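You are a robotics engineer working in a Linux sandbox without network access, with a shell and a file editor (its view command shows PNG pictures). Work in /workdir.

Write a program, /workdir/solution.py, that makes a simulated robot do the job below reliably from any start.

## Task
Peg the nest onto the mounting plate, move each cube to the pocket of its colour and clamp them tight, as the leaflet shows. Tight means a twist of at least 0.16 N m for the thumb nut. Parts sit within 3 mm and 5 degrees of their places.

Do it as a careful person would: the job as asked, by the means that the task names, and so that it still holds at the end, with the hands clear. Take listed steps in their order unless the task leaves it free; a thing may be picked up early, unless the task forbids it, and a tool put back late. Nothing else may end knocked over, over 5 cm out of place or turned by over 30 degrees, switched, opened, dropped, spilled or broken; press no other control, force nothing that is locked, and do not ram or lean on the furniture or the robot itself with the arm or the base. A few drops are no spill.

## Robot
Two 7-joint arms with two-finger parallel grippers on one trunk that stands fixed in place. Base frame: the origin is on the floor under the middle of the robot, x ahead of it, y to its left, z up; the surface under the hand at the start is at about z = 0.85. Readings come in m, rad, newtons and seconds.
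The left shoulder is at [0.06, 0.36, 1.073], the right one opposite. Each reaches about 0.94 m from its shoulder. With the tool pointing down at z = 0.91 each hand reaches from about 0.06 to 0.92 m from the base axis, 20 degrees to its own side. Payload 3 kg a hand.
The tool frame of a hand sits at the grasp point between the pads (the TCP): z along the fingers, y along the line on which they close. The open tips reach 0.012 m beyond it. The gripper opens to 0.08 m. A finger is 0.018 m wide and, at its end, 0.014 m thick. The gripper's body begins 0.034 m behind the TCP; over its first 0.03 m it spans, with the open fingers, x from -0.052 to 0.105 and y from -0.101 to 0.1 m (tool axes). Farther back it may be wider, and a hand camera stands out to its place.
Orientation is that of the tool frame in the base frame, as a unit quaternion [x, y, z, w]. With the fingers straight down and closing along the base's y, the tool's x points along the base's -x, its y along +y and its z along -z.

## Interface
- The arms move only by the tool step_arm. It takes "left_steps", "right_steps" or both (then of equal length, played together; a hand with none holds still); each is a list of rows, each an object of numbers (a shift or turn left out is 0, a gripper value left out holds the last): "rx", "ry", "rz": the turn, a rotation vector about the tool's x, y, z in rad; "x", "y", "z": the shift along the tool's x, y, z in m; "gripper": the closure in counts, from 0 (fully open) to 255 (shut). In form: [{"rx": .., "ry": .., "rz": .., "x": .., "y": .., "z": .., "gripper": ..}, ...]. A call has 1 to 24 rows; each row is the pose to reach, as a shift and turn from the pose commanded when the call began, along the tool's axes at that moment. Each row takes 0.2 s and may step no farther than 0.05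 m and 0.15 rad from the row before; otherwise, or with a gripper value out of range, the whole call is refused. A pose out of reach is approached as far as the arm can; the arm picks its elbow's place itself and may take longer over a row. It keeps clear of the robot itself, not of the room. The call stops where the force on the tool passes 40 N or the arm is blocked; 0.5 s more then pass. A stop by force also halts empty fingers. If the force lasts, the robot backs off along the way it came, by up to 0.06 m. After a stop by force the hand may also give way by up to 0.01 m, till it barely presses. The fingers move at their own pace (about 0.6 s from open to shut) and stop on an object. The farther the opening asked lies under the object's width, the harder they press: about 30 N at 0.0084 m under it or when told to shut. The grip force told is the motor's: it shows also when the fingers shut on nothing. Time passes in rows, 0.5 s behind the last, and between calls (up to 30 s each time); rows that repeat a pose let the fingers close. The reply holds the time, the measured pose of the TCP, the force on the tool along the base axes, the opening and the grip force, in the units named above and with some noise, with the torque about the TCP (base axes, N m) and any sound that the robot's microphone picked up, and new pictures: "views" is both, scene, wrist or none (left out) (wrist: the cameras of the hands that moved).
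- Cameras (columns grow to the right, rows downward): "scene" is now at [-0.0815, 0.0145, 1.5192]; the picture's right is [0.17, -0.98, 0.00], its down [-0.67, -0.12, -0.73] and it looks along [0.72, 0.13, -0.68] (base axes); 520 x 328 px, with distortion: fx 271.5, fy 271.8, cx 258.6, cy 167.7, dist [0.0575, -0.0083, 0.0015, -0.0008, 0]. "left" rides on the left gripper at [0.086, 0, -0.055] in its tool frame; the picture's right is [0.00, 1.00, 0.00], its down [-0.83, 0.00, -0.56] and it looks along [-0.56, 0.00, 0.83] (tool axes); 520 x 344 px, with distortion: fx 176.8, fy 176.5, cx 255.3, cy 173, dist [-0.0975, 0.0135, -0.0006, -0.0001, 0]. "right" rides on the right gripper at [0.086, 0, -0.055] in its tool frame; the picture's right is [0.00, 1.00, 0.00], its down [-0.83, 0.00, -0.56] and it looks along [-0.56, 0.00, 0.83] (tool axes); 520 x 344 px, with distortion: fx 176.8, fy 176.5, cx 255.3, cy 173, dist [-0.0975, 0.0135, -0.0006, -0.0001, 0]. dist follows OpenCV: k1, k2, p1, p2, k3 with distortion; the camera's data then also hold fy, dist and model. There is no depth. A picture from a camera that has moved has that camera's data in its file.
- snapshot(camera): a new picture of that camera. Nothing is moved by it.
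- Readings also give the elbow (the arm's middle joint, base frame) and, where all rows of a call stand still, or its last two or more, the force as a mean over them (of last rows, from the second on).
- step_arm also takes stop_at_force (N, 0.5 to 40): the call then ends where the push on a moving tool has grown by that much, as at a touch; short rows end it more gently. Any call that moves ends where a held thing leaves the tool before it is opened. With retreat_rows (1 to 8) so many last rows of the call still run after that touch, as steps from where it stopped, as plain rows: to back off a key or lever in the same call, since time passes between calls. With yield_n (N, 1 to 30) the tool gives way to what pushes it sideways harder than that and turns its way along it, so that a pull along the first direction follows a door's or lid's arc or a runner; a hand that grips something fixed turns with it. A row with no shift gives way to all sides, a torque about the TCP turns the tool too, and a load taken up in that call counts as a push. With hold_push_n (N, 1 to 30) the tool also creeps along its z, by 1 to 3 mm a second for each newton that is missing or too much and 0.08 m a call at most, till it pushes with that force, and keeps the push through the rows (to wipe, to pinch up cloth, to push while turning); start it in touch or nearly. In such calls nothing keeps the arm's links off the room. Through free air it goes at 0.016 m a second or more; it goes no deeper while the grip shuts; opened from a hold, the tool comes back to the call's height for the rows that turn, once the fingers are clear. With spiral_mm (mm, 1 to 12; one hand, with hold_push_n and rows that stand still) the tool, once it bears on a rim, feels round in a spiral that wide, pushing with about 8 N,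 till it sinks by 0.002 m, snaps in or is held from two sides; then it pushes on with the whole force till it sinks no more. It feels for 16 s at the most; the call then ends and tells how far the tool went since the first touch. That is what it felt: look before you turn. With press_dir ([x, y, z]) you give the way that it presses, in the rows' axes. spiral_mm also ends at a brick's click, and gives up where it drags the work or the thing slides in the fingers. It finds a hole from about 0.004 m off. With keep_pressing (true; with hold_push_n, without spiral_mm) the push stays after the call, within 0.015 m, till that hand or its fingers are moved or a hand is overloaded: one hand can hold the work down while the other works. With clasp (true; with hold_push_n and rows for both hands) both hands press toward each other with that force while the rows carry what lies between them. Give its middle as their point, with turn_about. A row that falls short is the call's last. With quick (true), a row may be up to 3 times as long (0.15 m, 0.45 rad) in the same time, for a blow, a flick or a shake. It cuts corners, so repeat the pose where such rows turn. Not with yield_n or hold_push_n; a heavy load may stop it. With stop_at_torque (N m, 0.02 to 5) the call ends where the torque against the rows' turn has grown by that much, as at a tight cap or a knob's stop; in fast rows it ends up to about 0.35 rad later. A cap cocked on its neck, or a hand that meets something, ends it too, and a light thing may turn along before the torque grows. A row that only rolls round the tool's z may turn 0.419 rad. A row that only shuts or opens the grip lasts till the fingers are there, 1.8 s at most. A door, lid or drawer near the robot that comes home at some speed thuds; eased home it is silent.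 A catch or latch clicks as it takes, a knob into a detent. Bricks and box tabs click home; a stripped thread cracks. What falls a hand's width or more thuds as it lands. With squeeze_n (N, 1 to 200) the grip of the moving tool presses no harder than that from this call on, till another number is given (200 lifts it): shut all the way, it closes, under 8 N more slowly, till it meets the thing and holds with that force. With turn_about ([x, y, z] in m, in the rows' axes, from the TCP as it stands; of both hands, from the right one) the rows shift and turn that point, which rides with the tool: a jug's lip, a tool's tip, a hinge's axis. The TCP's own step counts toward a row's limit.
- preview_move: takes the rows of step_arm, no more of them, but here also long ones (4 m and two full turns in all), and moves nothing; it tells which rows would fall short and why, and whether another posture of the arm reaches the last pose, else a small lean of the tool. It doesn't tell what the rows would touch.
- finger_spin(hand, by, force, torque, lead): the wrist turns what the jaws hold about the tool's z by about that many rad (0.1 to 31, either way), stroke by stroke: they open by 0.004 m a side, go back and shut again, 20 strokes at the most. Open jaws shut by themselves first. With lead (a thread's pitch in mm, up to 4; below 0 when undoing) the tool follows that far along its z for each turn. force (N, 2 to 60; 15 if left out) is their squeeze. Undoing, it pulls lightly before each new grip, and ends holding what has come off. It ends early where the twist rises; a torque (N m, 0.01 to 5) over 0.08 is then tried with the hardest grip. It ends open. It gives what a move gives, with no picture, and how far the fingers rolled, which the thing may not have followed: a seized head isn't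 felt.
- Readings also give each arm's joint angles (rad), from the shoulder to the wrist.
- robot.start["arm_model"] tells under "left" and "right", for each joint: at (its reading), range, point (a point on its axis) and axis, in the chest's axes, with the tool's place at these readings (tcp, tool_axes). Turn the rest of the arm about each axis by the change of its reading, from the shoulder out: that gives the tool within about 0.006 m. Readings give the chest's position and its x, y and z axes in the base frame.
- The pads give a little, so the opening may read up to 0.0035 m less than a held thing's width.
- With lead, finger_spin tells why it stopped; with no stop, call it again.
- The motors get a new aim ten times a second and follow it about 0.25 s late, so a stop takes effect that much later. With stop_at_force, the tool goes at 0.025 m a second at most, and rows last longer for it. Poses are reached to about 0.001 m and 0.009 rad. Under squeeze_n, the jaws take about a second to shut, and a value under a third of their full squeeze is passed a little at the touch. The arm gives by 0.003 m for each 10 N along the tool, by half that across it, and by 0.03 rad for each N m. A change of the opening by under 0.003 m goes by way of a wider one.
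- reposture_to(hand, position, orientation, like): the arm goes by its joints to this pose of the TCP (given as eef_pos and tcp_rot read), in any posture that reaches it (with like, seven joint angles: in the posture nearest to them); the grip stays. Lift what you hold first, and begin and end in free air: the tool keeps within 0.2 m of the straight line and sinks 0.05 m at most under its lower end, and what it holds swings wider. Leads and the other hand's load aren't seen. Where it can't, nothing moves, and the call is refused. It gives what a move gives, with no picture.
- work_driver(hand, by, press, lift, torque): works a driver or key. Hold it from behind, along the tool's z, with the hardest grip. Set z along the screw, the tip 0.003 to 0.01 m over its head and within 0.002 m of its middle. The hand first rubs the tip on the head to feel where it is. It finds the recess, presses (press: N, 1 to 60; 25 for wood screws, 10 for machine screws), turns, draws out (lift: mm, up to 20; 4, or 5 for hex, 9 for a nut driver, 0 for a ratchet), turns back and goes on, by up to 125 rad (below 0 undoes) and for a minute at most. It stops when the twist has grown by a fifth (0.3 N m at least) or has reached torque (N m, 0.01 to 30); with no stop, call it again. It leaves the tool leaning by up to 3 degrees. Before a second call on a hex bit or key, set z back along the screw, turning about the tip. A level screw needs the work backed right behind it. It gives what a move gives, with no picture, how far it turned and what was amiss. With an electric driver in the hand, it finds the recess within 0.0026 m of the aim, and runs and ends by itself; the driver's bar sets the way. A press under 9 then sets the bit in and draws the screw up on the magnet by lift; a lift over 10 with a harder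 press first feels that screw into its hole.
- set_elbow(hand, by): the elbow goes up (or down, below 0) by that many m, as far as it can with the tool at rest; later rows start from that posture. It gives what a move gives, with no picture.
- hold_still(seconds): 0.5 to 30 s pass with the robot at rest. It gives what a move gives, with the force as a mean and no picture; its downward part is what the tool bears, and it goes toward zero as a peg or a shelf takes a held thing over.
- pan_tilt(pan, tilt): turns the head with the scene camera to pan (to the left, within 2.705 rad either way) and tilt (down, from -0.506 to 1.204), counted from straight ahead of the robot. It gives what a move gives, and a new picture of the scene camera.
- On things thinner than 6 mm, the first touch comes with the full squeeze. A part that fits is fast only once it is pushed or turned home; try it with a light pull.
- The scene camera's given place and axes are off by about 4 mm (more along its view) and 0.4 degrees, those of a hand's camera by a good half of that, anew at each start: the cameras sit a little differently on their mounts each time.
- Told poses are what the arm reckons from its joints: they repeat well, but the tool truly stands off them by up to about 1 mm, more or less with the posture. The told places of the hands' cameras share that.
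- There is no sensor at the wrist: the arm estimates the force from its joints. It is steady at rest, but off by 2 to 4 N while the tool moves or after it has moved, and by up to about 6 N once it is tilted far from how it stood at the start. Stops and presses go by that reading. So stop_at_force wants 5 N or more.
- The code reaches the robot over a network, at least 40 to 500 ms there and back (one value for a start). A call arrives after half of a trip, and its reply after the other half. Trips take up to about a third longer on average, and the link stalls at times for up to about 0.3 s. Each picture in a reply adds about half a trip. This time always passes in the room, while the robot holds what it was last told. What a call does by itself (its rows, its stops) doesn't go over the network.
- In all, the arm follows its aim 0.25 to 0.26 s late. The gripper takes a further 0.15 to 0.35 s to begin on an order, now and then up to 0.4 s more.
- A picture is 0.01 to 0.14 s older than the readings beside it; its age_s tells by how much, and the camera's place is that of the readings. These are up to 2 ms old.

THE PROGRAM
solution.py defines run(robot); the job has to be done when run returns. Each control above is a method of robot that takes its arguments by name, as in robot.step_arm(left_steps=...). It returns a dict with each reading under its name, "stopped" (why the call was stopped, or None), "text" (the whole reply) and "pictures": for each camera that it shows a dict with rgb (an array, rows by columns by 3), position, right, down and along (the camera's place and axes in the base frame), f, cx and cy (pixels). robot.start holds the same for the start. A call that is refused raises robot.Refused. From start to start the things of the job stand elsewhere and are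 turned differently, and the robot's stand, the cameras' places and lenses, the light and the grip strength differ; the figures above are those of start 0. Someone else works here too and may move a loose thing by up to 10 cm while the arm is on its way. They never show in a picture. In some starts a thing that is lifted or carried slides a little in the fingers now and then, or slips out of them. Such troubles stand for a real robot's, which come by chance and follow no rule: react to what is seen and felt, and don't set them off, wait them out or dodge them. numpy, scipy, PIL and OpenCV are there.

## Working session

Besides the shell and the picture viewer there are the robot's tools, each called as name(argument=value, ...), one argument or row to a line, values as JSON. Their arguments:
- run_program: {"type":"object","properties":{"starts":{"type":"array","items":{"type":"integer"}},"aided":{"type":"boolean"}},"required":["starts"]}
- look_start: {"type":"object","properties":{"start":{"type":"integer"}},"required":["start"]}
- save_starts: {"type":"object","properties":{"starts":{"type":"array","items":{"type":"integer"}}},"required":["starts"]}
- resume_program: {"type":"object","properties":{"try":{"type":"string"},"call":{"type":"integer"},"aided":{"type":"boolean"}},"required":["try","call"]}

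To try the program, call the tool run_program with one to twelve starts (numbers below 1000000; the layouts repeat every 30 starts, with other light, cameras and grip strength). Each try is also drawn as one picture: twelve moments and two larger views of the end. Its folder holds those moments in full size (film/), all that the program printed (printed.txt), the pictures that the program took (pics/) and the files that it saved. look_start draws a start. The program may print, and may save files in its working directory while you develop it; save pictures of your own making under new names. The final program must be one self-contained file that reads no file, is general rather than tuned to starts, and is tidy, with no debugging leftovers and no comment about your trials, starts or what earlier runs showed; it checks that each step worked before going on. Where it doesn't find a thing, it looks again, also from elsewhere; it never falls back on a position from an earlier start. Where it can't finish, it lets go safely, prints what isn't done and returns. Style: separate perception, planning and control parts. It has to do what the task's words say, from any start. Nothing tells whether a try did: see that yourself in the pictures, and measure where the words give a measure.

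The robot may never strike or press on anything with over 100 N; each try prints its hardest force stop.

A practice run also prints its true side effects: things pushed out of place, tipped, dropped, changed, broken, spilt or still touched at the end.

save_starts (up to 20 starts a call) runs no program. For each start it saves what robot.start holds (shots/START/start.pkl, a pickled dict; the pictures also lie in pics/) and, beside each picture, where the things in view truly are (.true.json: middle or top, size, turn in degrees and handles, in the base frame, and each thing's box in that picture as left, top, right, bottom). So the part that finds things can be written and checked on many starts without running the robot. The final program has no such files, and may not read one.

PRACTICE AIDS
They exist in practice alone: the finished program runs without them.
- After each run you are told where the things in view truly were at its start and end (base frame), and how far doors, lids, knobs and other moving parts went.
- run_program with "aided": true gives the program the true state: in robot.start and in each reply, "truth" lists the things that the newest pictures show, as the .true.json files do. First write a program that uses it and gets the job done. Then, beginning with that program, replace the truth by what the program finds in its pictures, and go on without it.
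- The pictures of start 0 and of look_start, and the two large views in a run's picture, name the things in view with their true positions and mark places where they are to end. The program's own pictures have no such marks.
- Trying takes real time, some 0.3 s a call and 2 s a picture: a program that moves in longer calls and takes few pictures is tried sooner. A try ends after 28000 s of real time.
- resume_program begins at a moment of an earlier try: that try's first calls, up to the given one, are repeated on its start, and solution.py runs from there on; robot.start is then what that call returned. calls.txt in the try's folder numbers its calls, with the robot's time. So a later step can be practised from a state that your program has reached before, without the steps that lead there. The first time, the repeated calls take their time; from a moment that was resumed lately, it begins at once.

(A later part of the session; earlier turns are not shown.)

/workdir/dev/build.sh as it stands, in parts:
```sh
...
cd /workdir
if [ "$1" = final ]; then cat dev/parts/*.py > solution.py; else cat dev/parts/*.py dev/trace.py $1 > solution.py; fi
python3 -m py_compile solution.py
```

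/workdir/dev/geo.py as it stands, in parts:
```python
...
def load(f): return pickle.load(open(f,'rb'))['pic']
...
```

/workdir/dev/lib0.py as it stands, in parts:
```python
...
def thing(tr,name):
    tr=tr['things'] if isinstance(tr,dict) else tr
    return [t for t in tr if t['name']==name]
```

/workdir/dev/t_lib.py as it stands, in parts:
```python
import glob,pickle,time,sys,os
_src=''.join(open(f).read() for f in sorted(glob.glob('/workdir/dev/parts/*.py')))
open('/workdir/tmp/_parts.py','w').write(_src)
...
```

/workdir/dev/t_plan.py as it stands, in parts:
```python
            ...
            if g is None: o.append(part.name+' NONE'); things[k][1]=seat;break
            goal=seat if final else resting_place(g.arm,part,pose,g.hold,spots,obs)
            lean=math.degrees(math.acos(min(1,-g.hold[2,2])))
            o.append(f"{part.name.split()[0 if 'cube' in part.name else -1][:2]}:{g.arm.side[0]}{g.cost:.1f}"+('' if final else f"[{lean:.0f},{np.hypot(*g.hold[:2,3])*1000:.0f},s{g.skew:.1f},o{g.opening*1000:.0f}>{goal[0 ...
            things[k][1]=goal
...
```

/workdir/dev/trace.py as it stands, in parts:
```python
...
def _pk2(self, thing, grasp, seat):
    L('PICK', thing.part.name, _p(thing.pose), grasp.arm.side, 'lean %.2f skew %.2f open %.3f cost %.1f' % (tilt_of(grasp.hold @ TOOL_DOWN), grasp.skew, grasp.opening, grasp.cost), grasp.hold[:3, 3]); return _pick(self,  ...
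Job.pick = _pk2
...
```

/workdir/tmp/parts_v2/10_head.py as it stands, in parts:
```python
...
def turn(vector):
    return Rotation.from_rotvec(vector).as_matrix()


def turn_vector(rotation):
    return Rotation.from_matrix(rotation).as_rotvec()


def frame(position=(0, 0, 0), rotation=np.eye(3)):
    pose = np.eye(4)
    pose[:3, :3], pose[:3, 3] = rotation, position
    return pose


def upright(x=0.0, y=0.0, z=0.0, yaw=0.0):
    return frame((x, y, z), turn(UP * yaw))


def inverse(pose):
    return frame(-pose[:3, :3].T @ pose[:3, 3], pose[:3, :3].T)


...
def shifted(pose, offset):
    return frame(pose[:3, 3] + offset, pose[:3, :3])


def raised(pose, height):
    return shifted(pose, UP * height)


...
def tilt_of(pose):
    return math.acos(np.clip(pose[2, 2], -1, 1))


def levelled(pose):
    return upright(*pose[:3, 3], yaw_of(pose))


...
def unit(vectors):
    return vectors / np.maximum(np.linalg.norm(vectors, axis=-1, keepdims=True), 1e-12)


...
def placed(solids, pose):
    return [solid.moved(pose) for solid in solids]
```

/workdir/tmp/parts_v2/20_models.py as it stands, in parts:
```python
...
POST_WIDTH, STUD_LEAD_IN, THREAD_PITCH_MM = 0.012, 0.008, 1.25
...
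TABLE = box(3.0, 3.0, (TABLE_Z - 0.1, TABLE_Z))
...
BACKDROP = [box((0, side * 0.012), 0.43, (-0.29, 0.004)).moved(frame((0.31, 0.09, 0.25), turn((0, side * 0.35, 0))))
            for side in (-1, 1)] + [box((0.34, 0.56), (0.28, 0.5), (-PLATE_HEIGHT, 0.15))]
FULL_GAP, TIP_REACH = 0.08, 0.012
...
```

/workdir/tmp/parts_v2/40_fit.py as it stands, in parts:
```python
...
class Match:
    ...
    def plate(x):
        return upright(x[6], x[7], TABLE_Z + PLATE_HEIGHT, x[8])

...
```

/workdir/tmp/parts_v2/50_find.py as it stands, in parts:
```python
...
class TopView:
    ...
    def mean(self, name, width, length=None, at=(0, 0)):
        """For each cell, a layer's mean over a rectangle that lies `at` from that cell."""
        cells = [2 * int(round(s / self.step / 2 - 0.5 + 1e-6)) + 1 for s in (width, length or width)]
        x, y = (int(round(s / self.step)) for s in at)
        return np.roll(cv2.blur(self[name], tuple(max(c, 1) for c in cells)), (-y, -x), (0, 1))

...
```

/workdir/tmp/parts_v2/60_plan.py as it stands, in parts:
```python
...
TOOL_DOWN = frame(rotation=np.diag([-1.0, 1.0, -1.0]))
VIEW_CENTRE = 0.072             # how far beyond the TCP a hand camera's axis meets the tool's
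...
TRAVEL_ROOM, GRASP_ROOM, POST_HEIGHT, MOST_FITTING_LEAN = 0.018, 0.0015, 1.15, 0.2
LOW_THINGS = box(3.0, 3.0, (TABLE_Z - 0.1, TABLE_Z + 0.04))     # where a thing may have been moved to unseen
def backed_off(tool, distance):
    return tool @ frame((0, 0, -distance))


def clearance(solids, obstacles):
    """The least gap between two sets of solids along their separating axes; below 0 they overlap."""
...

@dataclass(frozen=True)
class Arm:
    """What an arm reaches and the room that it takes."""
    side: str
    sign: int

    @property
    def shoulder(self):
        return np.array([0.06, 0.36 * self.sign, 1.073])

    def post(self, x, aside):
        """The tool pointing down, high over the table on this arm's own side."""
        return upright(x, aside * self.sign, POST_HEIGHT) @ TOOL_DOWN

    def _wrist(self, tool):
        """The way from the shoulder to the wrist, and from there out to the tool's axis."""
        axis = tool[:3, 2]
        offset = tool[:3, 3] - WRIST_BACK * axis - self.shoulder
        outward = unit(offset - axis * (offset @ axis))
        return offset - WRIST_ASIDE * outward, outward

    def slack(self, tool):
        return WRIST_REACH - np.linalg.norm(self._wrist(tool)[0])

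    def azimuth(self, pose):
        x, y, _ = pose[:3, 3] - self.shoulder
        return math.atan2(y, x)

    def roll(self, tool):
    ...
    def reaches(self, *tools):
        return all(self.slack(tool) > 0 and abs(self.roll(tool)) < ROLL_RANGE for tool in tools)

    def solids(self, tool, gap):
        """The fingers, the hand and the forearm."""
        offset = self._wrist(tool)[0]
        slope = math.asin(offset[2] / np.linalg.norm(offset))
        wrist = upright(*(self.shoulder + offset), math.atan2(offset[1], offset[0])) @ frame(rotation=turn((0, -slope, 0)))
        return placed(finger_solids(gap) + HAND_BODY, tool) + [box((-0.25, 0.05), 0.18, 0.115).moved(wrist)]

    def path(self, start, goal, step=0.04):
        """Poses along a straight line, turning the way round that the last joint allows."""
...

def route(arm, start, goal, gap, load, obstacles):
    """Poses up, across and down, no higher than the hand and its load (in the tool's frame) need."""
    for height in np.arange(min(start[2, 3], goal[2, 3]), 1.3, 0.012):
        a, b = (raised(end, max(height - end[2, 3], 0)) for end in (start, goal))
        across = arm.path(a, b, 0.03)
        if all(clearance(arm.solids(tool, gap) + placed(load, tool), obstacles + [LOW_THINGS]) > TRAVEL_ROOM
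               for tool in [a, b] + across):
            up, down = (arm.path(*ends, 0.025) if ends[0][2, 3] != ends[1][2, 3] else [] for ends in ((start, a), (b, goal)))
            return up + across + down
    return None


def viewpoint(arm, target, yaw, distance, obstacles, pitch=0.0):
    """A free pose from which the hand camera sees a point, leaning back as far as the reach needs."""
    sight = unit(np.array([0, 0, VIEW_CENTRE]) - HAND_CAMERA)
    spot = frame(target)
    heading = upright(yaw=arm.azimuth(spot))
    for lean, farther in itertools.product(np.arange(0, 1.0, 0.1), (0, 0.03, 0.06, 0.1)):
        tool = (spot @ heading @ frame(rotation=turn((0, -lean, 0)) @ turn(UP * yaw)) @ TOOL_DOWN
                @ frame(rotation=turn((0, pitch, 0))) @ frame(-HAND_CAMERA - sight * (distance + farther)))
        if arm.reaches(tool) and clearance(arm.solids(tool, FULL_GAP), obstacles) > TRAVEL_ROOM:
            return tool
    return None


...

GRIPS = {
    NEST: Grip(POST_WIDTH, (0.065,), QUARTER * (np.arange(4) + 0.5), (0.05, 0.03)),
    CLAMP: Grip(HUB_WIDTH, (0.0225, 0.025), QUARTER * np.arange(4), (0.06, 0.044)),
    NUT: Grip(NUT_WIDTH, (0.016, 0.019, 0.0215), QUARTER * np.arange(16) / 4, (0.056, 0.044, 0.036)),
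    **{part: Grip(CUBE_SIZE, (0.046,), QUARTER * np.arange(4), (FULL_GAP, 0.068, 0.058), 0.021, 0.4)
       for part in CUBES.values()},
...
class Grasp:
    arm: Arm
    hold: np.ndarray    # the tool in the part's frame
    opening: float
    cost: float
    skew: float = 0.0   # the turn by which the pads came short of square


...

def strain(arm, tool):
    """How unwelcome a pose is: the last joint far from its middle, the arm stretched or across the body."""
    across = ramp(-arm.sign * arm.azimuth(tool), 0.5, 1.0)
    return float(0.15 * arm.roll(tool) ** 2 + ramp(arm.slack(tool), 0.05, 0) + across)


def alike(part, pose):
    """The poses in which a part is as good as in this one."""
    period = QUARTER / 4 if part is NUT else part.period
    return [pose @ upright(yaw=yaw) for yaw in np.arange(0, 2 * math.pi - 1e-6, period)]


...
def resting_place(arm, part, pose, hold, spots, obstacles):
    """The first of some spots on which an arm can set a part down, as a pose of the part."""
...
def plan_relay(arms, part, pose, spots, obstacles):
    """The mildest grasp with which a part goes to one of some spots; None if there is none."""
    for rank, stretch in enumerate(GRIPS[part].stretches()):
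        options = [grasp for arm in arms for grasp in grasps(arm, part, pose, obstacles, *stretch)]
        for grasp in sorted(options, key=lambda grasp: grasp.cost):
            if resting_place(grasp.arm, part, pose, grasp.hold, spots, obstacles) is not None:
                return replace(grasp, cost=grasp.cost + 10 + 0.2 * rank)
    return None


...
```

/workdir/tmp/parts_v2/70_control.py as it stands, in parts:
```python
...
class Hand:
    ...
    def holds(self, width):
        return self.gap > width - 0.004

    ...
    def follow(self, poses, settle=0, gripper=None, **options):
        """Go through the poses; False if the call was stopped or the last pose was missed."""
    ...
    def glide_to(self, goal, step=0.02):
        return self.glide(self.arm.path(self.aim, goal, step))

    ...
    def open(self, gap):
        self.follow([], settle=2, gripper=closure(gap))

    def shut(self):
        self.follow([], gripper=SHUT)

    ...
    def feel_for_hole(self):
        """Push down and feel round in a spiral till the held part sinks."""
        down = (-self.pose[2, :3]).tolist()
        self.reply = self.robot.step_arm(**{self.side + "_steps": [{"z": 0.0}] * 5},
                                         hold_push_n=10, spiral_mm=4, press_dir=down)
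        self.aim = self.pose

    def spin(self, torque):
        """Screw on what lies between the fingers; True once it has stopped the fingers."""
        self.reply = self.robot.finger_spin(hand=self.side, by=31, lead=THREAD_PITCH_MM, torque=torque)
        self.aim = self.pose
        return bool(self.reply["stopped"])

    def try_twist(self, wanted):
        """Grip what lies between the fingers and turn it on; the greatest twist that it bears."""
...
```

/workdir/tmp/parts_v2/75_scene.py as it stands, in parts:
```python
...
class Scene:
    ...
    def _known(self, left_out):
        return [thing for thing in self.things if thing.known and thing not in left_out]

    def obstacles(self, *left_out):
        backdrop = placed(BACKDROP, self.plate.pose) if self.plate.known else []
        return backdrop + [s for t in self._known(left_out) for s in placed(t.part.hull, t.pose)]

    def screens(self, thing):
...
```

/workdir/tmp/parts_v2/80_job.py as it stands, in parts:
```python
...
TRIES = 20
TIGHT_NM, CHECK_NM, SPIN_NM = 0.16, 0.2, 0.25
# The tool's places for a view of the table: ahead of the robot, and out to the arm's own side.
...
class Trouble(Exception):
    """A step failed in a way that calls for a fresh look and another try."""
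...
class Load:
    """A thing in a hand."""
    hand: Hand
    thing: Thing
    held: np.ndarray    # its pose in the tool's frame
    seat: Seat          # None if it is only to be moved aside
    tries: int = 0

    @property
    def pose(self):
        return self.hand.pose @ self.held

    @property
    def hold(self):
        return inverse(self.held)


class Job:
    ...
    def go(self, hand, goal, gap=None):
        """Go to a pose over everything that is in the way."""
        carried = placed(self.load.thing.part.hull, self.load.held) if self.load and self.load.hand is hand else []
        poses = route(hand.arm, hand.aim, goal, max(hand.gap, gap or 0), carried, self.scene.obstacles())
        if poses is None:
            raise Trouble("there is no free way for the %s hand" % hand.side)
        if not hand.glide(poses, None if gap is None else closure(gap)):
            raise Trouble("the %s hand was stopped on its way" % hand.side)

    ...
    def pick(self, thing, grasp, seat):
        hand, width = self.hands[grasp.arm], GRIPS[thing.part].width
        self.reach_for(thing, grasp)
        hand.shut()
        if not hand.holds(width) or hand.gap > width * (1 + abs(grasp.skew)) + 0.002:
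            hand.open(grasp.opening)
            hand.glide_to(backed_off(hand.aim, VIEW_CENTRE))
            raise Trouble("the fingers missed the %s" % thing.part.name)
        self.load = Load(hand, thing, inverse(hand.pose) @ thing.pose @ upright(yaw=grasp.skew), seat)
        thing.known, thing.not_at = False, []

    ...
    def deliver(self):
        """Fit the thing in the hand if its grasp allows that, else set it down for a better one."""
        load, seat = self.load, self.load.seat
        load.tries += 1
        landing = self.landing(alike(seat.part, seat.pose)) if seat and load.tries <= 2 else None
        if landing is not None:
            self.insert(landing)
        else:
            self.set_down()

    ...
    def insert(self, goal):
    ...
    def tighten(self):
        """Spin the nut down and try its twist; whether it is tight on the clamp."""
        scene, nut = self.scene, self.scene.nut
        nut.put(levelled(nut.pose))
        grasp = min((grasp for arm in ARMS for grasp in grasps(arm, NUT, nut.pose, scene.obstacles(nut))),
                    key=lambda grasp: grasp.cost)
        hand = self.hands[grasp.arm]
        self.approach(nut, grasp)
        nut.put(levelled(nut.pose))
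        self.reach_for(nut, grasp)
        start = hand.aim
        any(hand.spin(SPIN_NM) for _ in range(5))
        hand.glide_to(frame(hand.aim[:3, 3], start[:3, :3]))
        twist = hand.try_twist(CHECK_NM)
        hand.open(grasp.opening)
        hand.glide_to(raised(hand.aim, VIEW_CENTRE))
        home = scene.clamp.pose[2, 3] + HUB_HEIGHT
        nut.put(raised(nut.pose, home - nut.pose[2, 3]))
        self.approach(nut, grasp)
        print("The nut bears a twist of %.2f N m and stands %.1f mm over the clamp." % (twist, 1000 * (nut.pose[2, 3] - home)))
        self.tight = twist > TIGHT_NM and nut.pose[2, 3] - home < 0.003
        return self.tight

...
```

```bash
cd /workdir && python3 - <<'EOF'
def sub(f, a, b, n=1):
    p='dev/parts/'+f; s=open(p).read(); assert s.count(a)==n,(f,a,s.count(a))
    open(p,'w').write(s.replace(a,b))
def between(f, a, b, new):
    p='dev/parts/'+f; s=open(p).read(); i=s.index(a); j=s.index(b,i) if b else len(s)
    open(p,'w').write(s[:i]+new+s[j:])
sub('60_plan.py','''    def solids(self, tool, gap):''','''    def drawn_in(self, tool):
        """The pose, moved level toward the shoulder by as much as it is out of reach."""
        return shifted(tool, 1.1 * min(self.slack(tool), 0) * unit(self._wrist(tool)[0] * (1, 1, 0)))

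    def solids(self, tool, gap):''')
between('60_plan.py','def route(','def viewpoint(','''def route(arm, start, goal, gap, load, things, walls):
    """Poses up, back, across, out and down, no higher and no farther back than the hand and its load need.

    The load's solids are given in the tool's frame.  Things are passed over, walls are passed in front of.
    """
    def clear(tools, obstacles, room):
        return all(clearance(arm.solids(tool, gap) + placed(load, tool), obstacles) > room for tool in tools)

    def leg(a, b, step):
        return [] if np.array_equal(a, b) else [arm.drawn_in(tool) for tool in arm.path(a, b, step)]

    narrowest = min(0.005, *(clearance(arm.solids(end, gap) + placed(load, end), walls) for end in (start, goal)))
    heights = np.arange(min(start[2, 3], goal[2, 3]), 1.3, 0.012)
    for height, retreat in sorted(itertools.product(heights, (0, 0.04, 0.08, 0.14)), key=sum):
        front = max(start[0, 3], goal[0, 3]) - retreat
        tops = [raised(end, max(height - end[2, 3], 0)) for end in (start, goal)]
        a, b = (shifted(top, (min(front - top[0, 3], 0), 0, 0)) for top in tops)
        if clear(tops, things + [LOW_THINGS], TRAVEL_ROOM) and clear(map(arm.drawn_in, (a, b)), walls, TRAVEL_ROOM):
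            up, back, across = leg(start, tops[0], 0.025), leg(tops[0], a, 0.02), leg(a, b, 0.03)
            out, down = leg(b, tops[1], 0.02), leg(tops[1], goal, 0.025)
            if (clear(across, walls, TRAVEL_ROOM) and clear(up + back + out + down, walls, narrowest - 0.002)
                    and clear(back + across + out, things + [LOW_THINGS], TRAVEL_ROOM)):
                return up + back + across + out + down
    return None


''')
between('60_plan.py','''@dataclass(frozen=True)
class Grip:''','GRIPS = {','''@dataclass(frozen=True)
class Stretch:
    """How a grasp departs from the plain one, to get at a part that is far off or hemmed in."""
    lean: float = 0.0       # of the tool about the line on which the pads close
    inset: float = 0.0      # of the TCP from the part's axis, toward the hand
    skew: float = 0.0       # of the pads from square; in shutting they turn the part
    level: bool = False     # whether a tilted part is taken as if it lay flat


@dataclass(frozen=True)
class Grip:
    """How a part is taken: the TCP on its axis, the pads on faces that lie `width` apart."""
    width: float
    heights: tuple      # of the TCP over the part's origin, the best first
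    yaws: np.ndarray
    openings: tuple     # the widest first
    most_inset: float = 0.0
    most_skew: float = 0.0

    def stretches(self, tilted):
        """The stretches that this grip bears, the mildest first."""
        blends = itertools.product((0, 0.25, 0.4, 0.52, 0.64, 0.75, 0.87, 1.0), (0, 0.5, 1), (0, -0.5, 0.5, -1, 1))
        ranked = sorted(blends, key=lambda blend: blend[0] + 0.6 * blend[1] ** 2 + 0.8 * blend[2] ** 2)
        return dict.fromkeys(Stretch(lean, inset * self.most_inset * (lean > 0), skew * self.most_skew, level)
                             for lean, inset, skew in ranked for level in (False, tilted))


''')
between('60_plan.py','''    hold: np.ndarray    # the tool in the part's frame''','def strain(','''    hold: np.ndarray    # the tool in the frame of the part as it lies
    held: np.ndarray    # the part in the tool's frame once the fingers are shut
    opening: float
    cost: float


def grasps(arm, part, pose, obstacles, stretch=Stretch()):
    """The ways in which an arm can take a part."""
    grip, below = GRIPS[part], [TABLE] + placed(part.hull, pose)
    waist = upright(z=grip.heights[0] - TIP_REACH / 2)
    squared = (levelled(pose @ waist) @ inverse(waist) if stretch.level else pose) @ upright(yaw=stretch.skew)
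    for yaw, side in itertools.product(grip.yaws, (-1, 1) if stretch.lean else (0,)):
        options, leaning = [], frame((-side * stretch.inset, 0, 0), turn((0, side * stretch.lean, 0)))
        for (rank, height), opening in itertools.product(enumerate(grip.heights), grip.openings):
            tool = squared @ upright(z=height, yaw=yaw) @ TOOL_DOWN @ leaning
            stations = [tool, backed_off(tool, 0.025), backed_off(tool, VIEW_CENTRE), raised(tool, 0.03)]
            if arm.reaches(*stations) and clearance(arm.solids(tool, opening), below) > GRASP_ROOM:
                room = min(clearance(arm.solids(station, opening), obstacles) for station in stations)
                if room > GRASP_ROOM:
                    cost = 0.01 / min(room, (opening - grip.width) / 2, 0.015) + 0.5 * rank + strain(arm, tool)
                    options.append(Grasp(arm, inverse(pose) @ tool, inverse(tool) @ squared, opening, cost))
        if options:
            yield min(options, key=lambda grasp: grasp.cost)


''')
sub('60_plan.py','''    for rank, stretch in enumerate(GRIPS[part].stretches()):
        options = [grasp for arm in arms for grasp in grasps(arm, part, pose, obstacles, *stretch)]
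        for grasp in sorted(options, key=lambda grasp: grasp.cost):
            if resting_place(grasp.arm, part, pose, grasp.hold, spots, obstacles) is not None:''','''    for rank, stretch in enumerate(GRIPS[part].stretches(tilt_of(pose) > 0.05)):
        options = [grasp for arm in arms for grasp in grasps(arm, part, pose, obstacles, stretch)]
        for grasp in sorted(options, key=lambda grasp: grasp.cost):
            if resting_place(grasp.arm, part, pose, inverse(grasp.held), spots, obstacles) is not None:''')
# scene
sub('75_scene.py','''    def obstacles(self, *left_out):
        backdrop = placed(BACKDROP, self.plate.pose) if self.plate.known else []
        return backdrop + [s for t in self._known(left_out) for s in placed(t.part.hull, t.pose)]
''','''    @property
    def backdrop(self):
        return placed(BACKDROP, self.plate.pose) if self.plate.known else []

    def hulls(self, *left_out):
        return [solid for thing in self._known(left_out) for solid in placed(thing.part.hull, thing.pose)]

    def obstacles(self, *left_out):
        return self.backdrop + self.hulls(*left_out)
''')
# control
sub('70_control.py','spiral_mm=4','spiral_mm=5')
between('70_control.py','    def spin(self',None,'''    def spin(self):
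        """Screw on what lies between the fingers; True once it has stopped the fingers."""
        self.reply = self.robot.finger_spin(hand=self.side, by=31, force=25, torque=0.25, lead=THREAD_PITCH_MM)
        self.aim = self.pose
        return bool(self.reply["stopped"])

    def _roll(self, step):
        self.follow([self.aim @ upright(yaw=step)])
        return self.twist

    def wring(self):
        """Turn a knurled nut on with the hardest grip; the twist at which the pads slip, or 0 if it follows them.

        Pads that slip round the nut are forced apart by each corner of its rim.
        """
        idle = np.mean([self._roll(0.03) for _ in range(6)])
        self.shut()
        twists, narrowest, corners = [], self.gap, 0
        for _ in range(32):
            twists.append(self._roll(0.06) - idle)
            narrowest = min(narrowest, self.gap)
            if self.gap - narrowest > 0.0007:
                narrowest, corners = self.gap, corners + 1
            if corners == 3:
                return float(np.mean(sorted(twists)[-3:]))
        return 0.0


''')
# job
sub('80_job.py','TIGHT_NM, CHECK_NM, SPIN_NM = 0.16, 0.2, 0.25','TIGHT_NM = 0.16')
sub('80_job.py','''    tries: int = 0
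''','''    chances: int        # how often it may still be tried at its seat with this grasp
''')
sub('80_job.py','''        poses = route(hand.arm, hand.aim, goal, max(hand.gap, gap or 0), carried, self.scene.obstacles())
''','''        poses = route(hand.arm, hand.aim, goal, max(hand.gap, gap or 0), carried, self.scene.hulls(), self.scene.backdrop)
''')
sub('80_job.py','''raise Trouble("the %s hand was stopped on its way" % hand.side)''','''raise Trouble("the %s hand did not arrive (%s)" % (hand.side, hand.reply["stopped"] or "out of reach"))''')
sub('80_job.py','''        if not hand.holds(width) or hand.gap > width * (1 + abs(grasp.skew)) + 0.002:''','''        if not hand.holds(width):''')
sub('80_job.py','''        self.load = Load(hand, thing, inverse(hand.pose) @ thing.pose @ upright(yaw=grasp.skew), seat)
''','''        held, square = inverse(hand.pose) @ thing.pose @ grasp.hold @ grasp.held, hand.gap < width + 0.0015
        self.load = Load(hand, thing, held, seat, 2 if seat and square else 0)
''')
sub('80_job.py','''        load.tries += 1
        landing = self.landing(alike(seat.part, seat.pose)) if seat and load.tries <= 2 else None
        if landing is not None:
            self.insert(landing)
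''','''        landing = self.landing(alike(seat.part, seat.pose)) if load.chances else None
        if landing is not None:
            load.chances -= 1
            self.insert(landing)
''')
sub('80_job.py','''        any(hand.spin(SPIN_NM) for _ in range(5))
        hand.glide_to(frame(hand.aim[:3, 3], start[:3, :3]))
        twist = hand.try_twist(CHECK_NM)
''','''        any(hand.spin() for _ in range(4))
        hand.glide_to(frame(hand.aim[:3, 3], start[:3, :3]) @ upright(yaw=-1.0))
        twist = hand.wring()
''')
p='dev/trace.py'; s=open(p).read()
s=s.replace("'lean %.2f skew %.2f open %.3f cost %.1f' % (tilt_of(grasp.hold @ TOOL_DOWN), grasp.skew, grasp.opening, grasp.cost)","'lean %.2f settle %s open %.3f cost %.1f' % (tilt_of(grasp.hold @ TOOL_DOWN), turn_vector((grasp.hold @ grasp.held)[:3, :3]).round(2), grasp.opening, grasp.cost)")
open(p,'w').write(s)
p='dev/t_plan.py'; s=open(p).read()
s=s.replace("pose,g.hold,spots","pose,inverse(g.held),spots").replace("s{g.skew:.1f}","s{np.linalg.norm(turn_vector((g.hold@g.held)[:3,:3])):.1f}")
open(p,'w').write(s)
EOF
tail -c 200 dev/parts/70_control.py | cat -A | tail -4; grep -h "stopped" runs/020_start70/log.txt | cut -c100-400 | sort | uniq | head -5; python3 dev/t_plan.py 22 7 10 19
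```

```text
                return float(np.mean(sorted(twists)[-3:]))$
        return 0.0$
$
$

in row 8 (left hand): the held thing left the tool; the commanded pose is now the measured one
left tool went since the first touch: [-0.0015, -0.0016, -0.0083] | stopped in row 5 (left hand): it sank and bears again, or is held from two sides; the commanded pose is now the measured one
opped in row 12 (left hand): the force on the tool changed by as much as was asked; the commanded pose now lies on the row's line, as far along as the tool got
opped in row 7 (left hand): the force on the tool changed by as much as was asked; the commanded pose now lies on the row's line, as far along as the tool got
22 3s ne:l1.5 bl:r15.1[23,0,s0.0,o80>0.78,-0.31] bl:r1.4 bl:r11.9[14,0,s0.0,o80>0.78,-0.40] bl:r1.5 re:r1.4 wh:r1.4 cl:l1.8 nu:l2.5
7 4s ne:r1.3 bl:r1.5 bl:r15.1[14,0,s0.0,o80>0.76,-0.36] bl:r1.4 re:r1.4 wh:r32.2[43,10,s0.4,o80>0.76,-0.36] wh:r1.4 cl:l2.0 nu:l1.7
10 1s ne:l1.1 bl:r1.6 bl:r1.7 re:r14.8[30,0,s0.2,o80>0.76,-0.19] re:r1.4 wh:r1.6 cl:l1.4 nu:l1.2
19 2s ne:l2.2 bl:r1.8 bl:r12.6[14,10,s0.0,o80>0.80,-0.32] bl:r1.4 re:r25.1[43,21,s0.0,o80>0.80,-0.38] re:r1.4 wh:r1.4 cl:l1.8 nu:l1.6
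```

```bash
cd /workdir && cat dev/build.sh && wc -l dev/parts/*.py && cat dev/parts/10_head.py dev/parts/20_models.py
```

```text
#!/bin/sh
cd /workdir
if [ "$1" = final ]; then cat dev/parts/*.py > solution.py; else cat dev/parts/*.py dev/trace.py $1 > solution.py; fi
python3 -m py_compile solution.py
  116 dev/parts/10_head.py
   88 dev/parts/20_models.py
  115 dev/parts/30_view.py
  213 dev/parts/40_fit.py
  147 dev/parts/50_find.py
  276 dev/parts/60_plan.py
  128 dev/parts/70_control.py
  158 dev/parts/75_scene.py
  349 dev/parts/80_job.py
 1590 total
"""Build the cube fixture as its leaflet shows.

The nest is pegged onto the mounting plate, the blue, red and white cubes go
into their pockets, the cross clamp goes over the post and the thumb nut is
spun on and tightened.

Perception fits solid models of the parts to the pictures of the hand cameras,
planning picks grasps that are in reach and clear of everything else, control
turns poses into rows for the arms, and the job ties these together and checks
each step.  Units are m, rad and N; a pose is a 4 x 4 matrix.
"""
import contextlib
import itertools
import math
from dataclasses import dataclass, field, replace

import cv2
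import numpy as np
from scipy.optimize import least_squares
from scipy.spatial.transform import Rotation

# --------------------------------------------------------------------------
# Geometry
# --------------------------------------------------------------------------

QUARTER = math.pi / 2
UP = np.array([0.0, 0.0, 1.0])


def turn(vector):
    return Rotation.from_rotvec(vector).as_matrix()


def turn_vector(rotation):
    return Rotation.from_matrix(rotation).as_rotvec()


def frame(position=(0, 0, 0), rotation=np.eye(3)):
    pose = np.eye(4)
    pose[:3, :3], pose[:3, 3] = rotation, position
    return pose


def upright(x=0.0, y=0.0, z=0.0, yaw=0.0):
    return frame((x, y, z), turn(UP * yaw))


def inverse(pose):
    return frame(-pose[:3, :3].T @ pose[:3, 3], pose[:3, :3].T)


def transform(pose, points):
    return np.asarray(points, float) @ pose[:3, :3].T + pose[:3, 3]


def shifted(pose, offset):
    return frame(pose[:3, 3] + offset, pose[:3, :3])


def raised(pose, height):
    return shifted(pose, UP * height)


def wrap(angle, period=2 * math.pi):
    return (angle + period / 2) % period - period / 2


def yaw_of(pose):
    return math.atan2(pose[1, 0] - pose[0, 1], pose[0, 0] + pose[1, 1])


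def tilt_of(pose):
    return math.acos(np.clip(pose[2, 2], -1, 1))


def levelled(pose):
    return upright(*pose[:3, 3], yaw_of(pose))


def flat_distance(a, b):
    return float(np.linalg.norm(a[:2, 3] - b[:2, 3]))


def unit(vectors):
    return vectors / np.maximum(np.linalg.norm(vectors, axis=-1, keepdims=True), 1e-12)


@dataclass(frozen=True)
class Solid:
    """A box, or a cylinder about its z, given by its middle and half sizes."""
    pose: np.ndarray
    half: np.ndarray
    paint: str = "other"
    round: bool = False
    traced: bool = False

    def moved(self, pose):
        return replace(self, pose=pose @ self.pose)


def box(x, y, z, paint="other", traced=False, yaw=0.0):
    """A box from its spans; a single number stands for a span of that width about 0."""
    spans = np.array([(-s / 2, s / 2) if np.isscalar(s) else sorted(s) for s in (x, y, z)])
    pose = upright(yaw=yaw) @ frame(spans.mean(1))
    return Solid(pose, np.ptp(spans, axis=1) / 2, paint, False, traced)


def cylinder(diameter, z, paint, traced=False, at=(0, 0)):
    solid = box(diameter, diameter, z, paint, traced).moved(upright(*at))
    return replace(solid, round=True)


def placed(solids, pose):
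    return [solid.moved(pose) for solid in solids]


# --------------------------------------------------------------------------
# The parts and the hand
# --------------------------------------------------------------------------

TABLE_Z = 0.85
PLATE_WIDTH, PLATE_HEIGHT, PEG_OFFSET, PEG_LENGTH = 0.2, 0.015, 0.0468, 0.0095
POCKET_OFFSET, PATCH_WIDTH = 0.0355, 0.037
FLOOR_Z, POCKET_Z, RIM_Z, POST_Z, STUD_Z = 0.005, 0.006, 0.014, 0.073, 0.093    # over the nest's underside
POST_WIDTH, STUD_LEAD_IN, THREAD_PITCH_MM = 0.012, 0.008, 1.25
CUBE_SIZE = 0.0497
CLAMP_Z, HUB_WIDTH, HUB_HEIGHT, ARM_HEIGHT = POCKET_Z + 0.05, 0.028, 0.02, 0.006
NUT_WIDTH, NUT_HEIGHT, BOSS_HEIGHT = 0.027, 0.0158, 0.0053
SKIN = 0.0002

# In the order of the leaflet, as seen from the robot: x away from it, y to its left.
POCKETS = (("blue", 1, 1), ("blue", -1, 1), ("red", 1, -1), ("white", -1, -1))
CORNERS = tuple(itertools.product((-1, 1), repeat=2))
PLATE_HOLES = ([(0.0232, (0, 0))] + [(0.0052, (0, s * 0.055)) for s in (-1, 1)]
               + [(0.0072, (i * PEG_OFFSET, j * PEG_OFFSET)) for i, j in CORNERS])

PAINTS = {"blue": (0.25, 0.5, 1.2), "red": (1.4, 0.55, 0.5), "white": (1.3, 1.3, 1.3),
          "orange": (1.3, 0.7, 0.35), "gold": (0.8, 0.65, 0.25), "steel": (1.0, 1.0, 1.0),
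          "dark": (0.3, 0.3, 0.3), "tray": (0.3, 0.55, 0.85)}


@dataclass(frozen=True, eq=False)
class Part:
    """A kind of thing.  Its origin is the middle of its underside (the plate: of its top)."""
    name: str
    solids: list                # what it looks like
    hull: list                  # the room that it takes
    period: float = QUARTER     # the turn about z after which it looks the same


def nest_solids():
    solids = [box(0.132, 0.132, (0, FLOOR_Z), "dark"),
              box(POST_WIDTH, POST_WIDTH, (RIM_Z, POST_Z - 0.002), traced=True, yaw=QUARTER / 2),
              cylinder(0.008, (POST_Z - 0.002, STUD_Z), "other")]
    for colour, i, j in POCKETS:
        pocket = [box(PATCH_WIDTH, PATCH_WIDTH, (FLOOR_Z, FLOOR_Z + SKIN), colour, traced=True)]
        pocket += [box((0.026, 0.0285), 0.057, (FLOOR_Z, RIM_Z), "dark", yaw=k * QUARTER)
                   for k in range(4)]
        solids += placed(pocket, upright(i * POCKET_OFFSET, j * POCKET_OFFSET))
    return solids


def solid_part(name, body, marks=(), period=QUARTER):
    return Part(name, body + list(marks), body, period)


PLATE = solid_part("mounting plate", [box(PLATE_WIDTH, PLATE_WIDTH, (-PLATE_HEIGHT, -SKIN), "steel")],
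                   [cylinder(d, (-SKIN, 0), "dark", True, at) for d, at in PLATE_HOLES], math.pi)
NEST = Part("nest", nest_solids(),
            [box(0.132, 0.132, (-PEG_LENGTH, RIM_Z)),
             box(POST_WIDTH, POST_WIDTH, (RIM_Z, STUD_Z), yaw=QUARTER / 2)], 2 * math.pi)
CUBES = {colour: solid_part(colour + " cube", [box(CUBE_SIZE, CUBE_SIZE, (0, CUBE_SIZE), colour, True)])
         for colour in ("blue", "red", "white")}
CLAMP = solid_part("cross clamp",
                   [box(0.12, 0.016, (0, ARM_HEIGHT), "orange", True, k * QUARTER) for k in range(2)]
                   + [box(HUB_WIDTH, HUB_WIDTH, (0, HUB_HEIGHT), "orange", True)],
                   [box(0.0128, 0.0128, (HUB_HEIGHT, HUB_HEIGHT + SKIN), "dark", True)])
NUT = solid_part("thumb nut",
                 [cylinder(NUT_WIDTH, (BOSS_HEIGHT, NUT_HEIGHT), "gold", True),
                  cylinder(0.014, (0, BOSS_HEIGHT), "gold")],
                 [cylinder(0.0084, (NUT_HEIGHT, NUT_HEIGHT + SKIN), "dark", True)])
TRAY = solid_part("tray",
                  [box(0.16, 0.33, (0, 0.004), "tray", True)]
                  + [box((s * 0.08, s * 0.085), 0.34, (0, 0.014), "tray", True) for s in (-1, 1)]
                  + [box(0.17, (s * 0.165, s * 0.17), (0, 0.014), "tray", True) for s in (-1, 1)], period=math.pi)

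TABLE = box(3.0, 3.0, (TABLE_Z - 0.1, TABLE_Z))
# The leaflet's stand and the screw feeder behind the plate, in the plate's frame.
BACKDROP = [box((0, side * 0.012), 0.43, (-0.29, 0.004)).moved(frame((0.31, 0.09, 0.25), turn((0, side * 0.35, 0))))
            for side in (-1, 1)] + [box((0.34, 0.56), (0.28, 0.5), (-PLATE_HEIGHT, 0.15))]

FULL_GAP, TIP_REACH = 0.08, 0.012
HAND_BODY = [box(0.05, 0.206, (-0.11, -0.034)), box((-0.052, -0.025), 0.034, (-0.082, -0.045)),
             box((0.073, 0.111), 0.036, (-0.084, -0.048)), box((0.02, 0.09), 0.012, (-0.1, -0.07)),
             box(0.09, 0.09, (-0.26, -0.11)), box(0.13, 0.13, (-0.155, -0.11))]


def finger_solids(gap):
    profile = ((0.019, 0.0, 0.0155, -0.006, TIP_REACH), (0.022, 0.009, 0.021, -0.016, -0.006),
               (0.025, 0.011, 0.027, -0.036, -0.016))
    return [box(width, (side * (gap / 2 + inner), side * (gap / 2 + outer)), (back, front), "finger")
            for side in (-1, 1) for width, inner, outer, back, front in profile]
```

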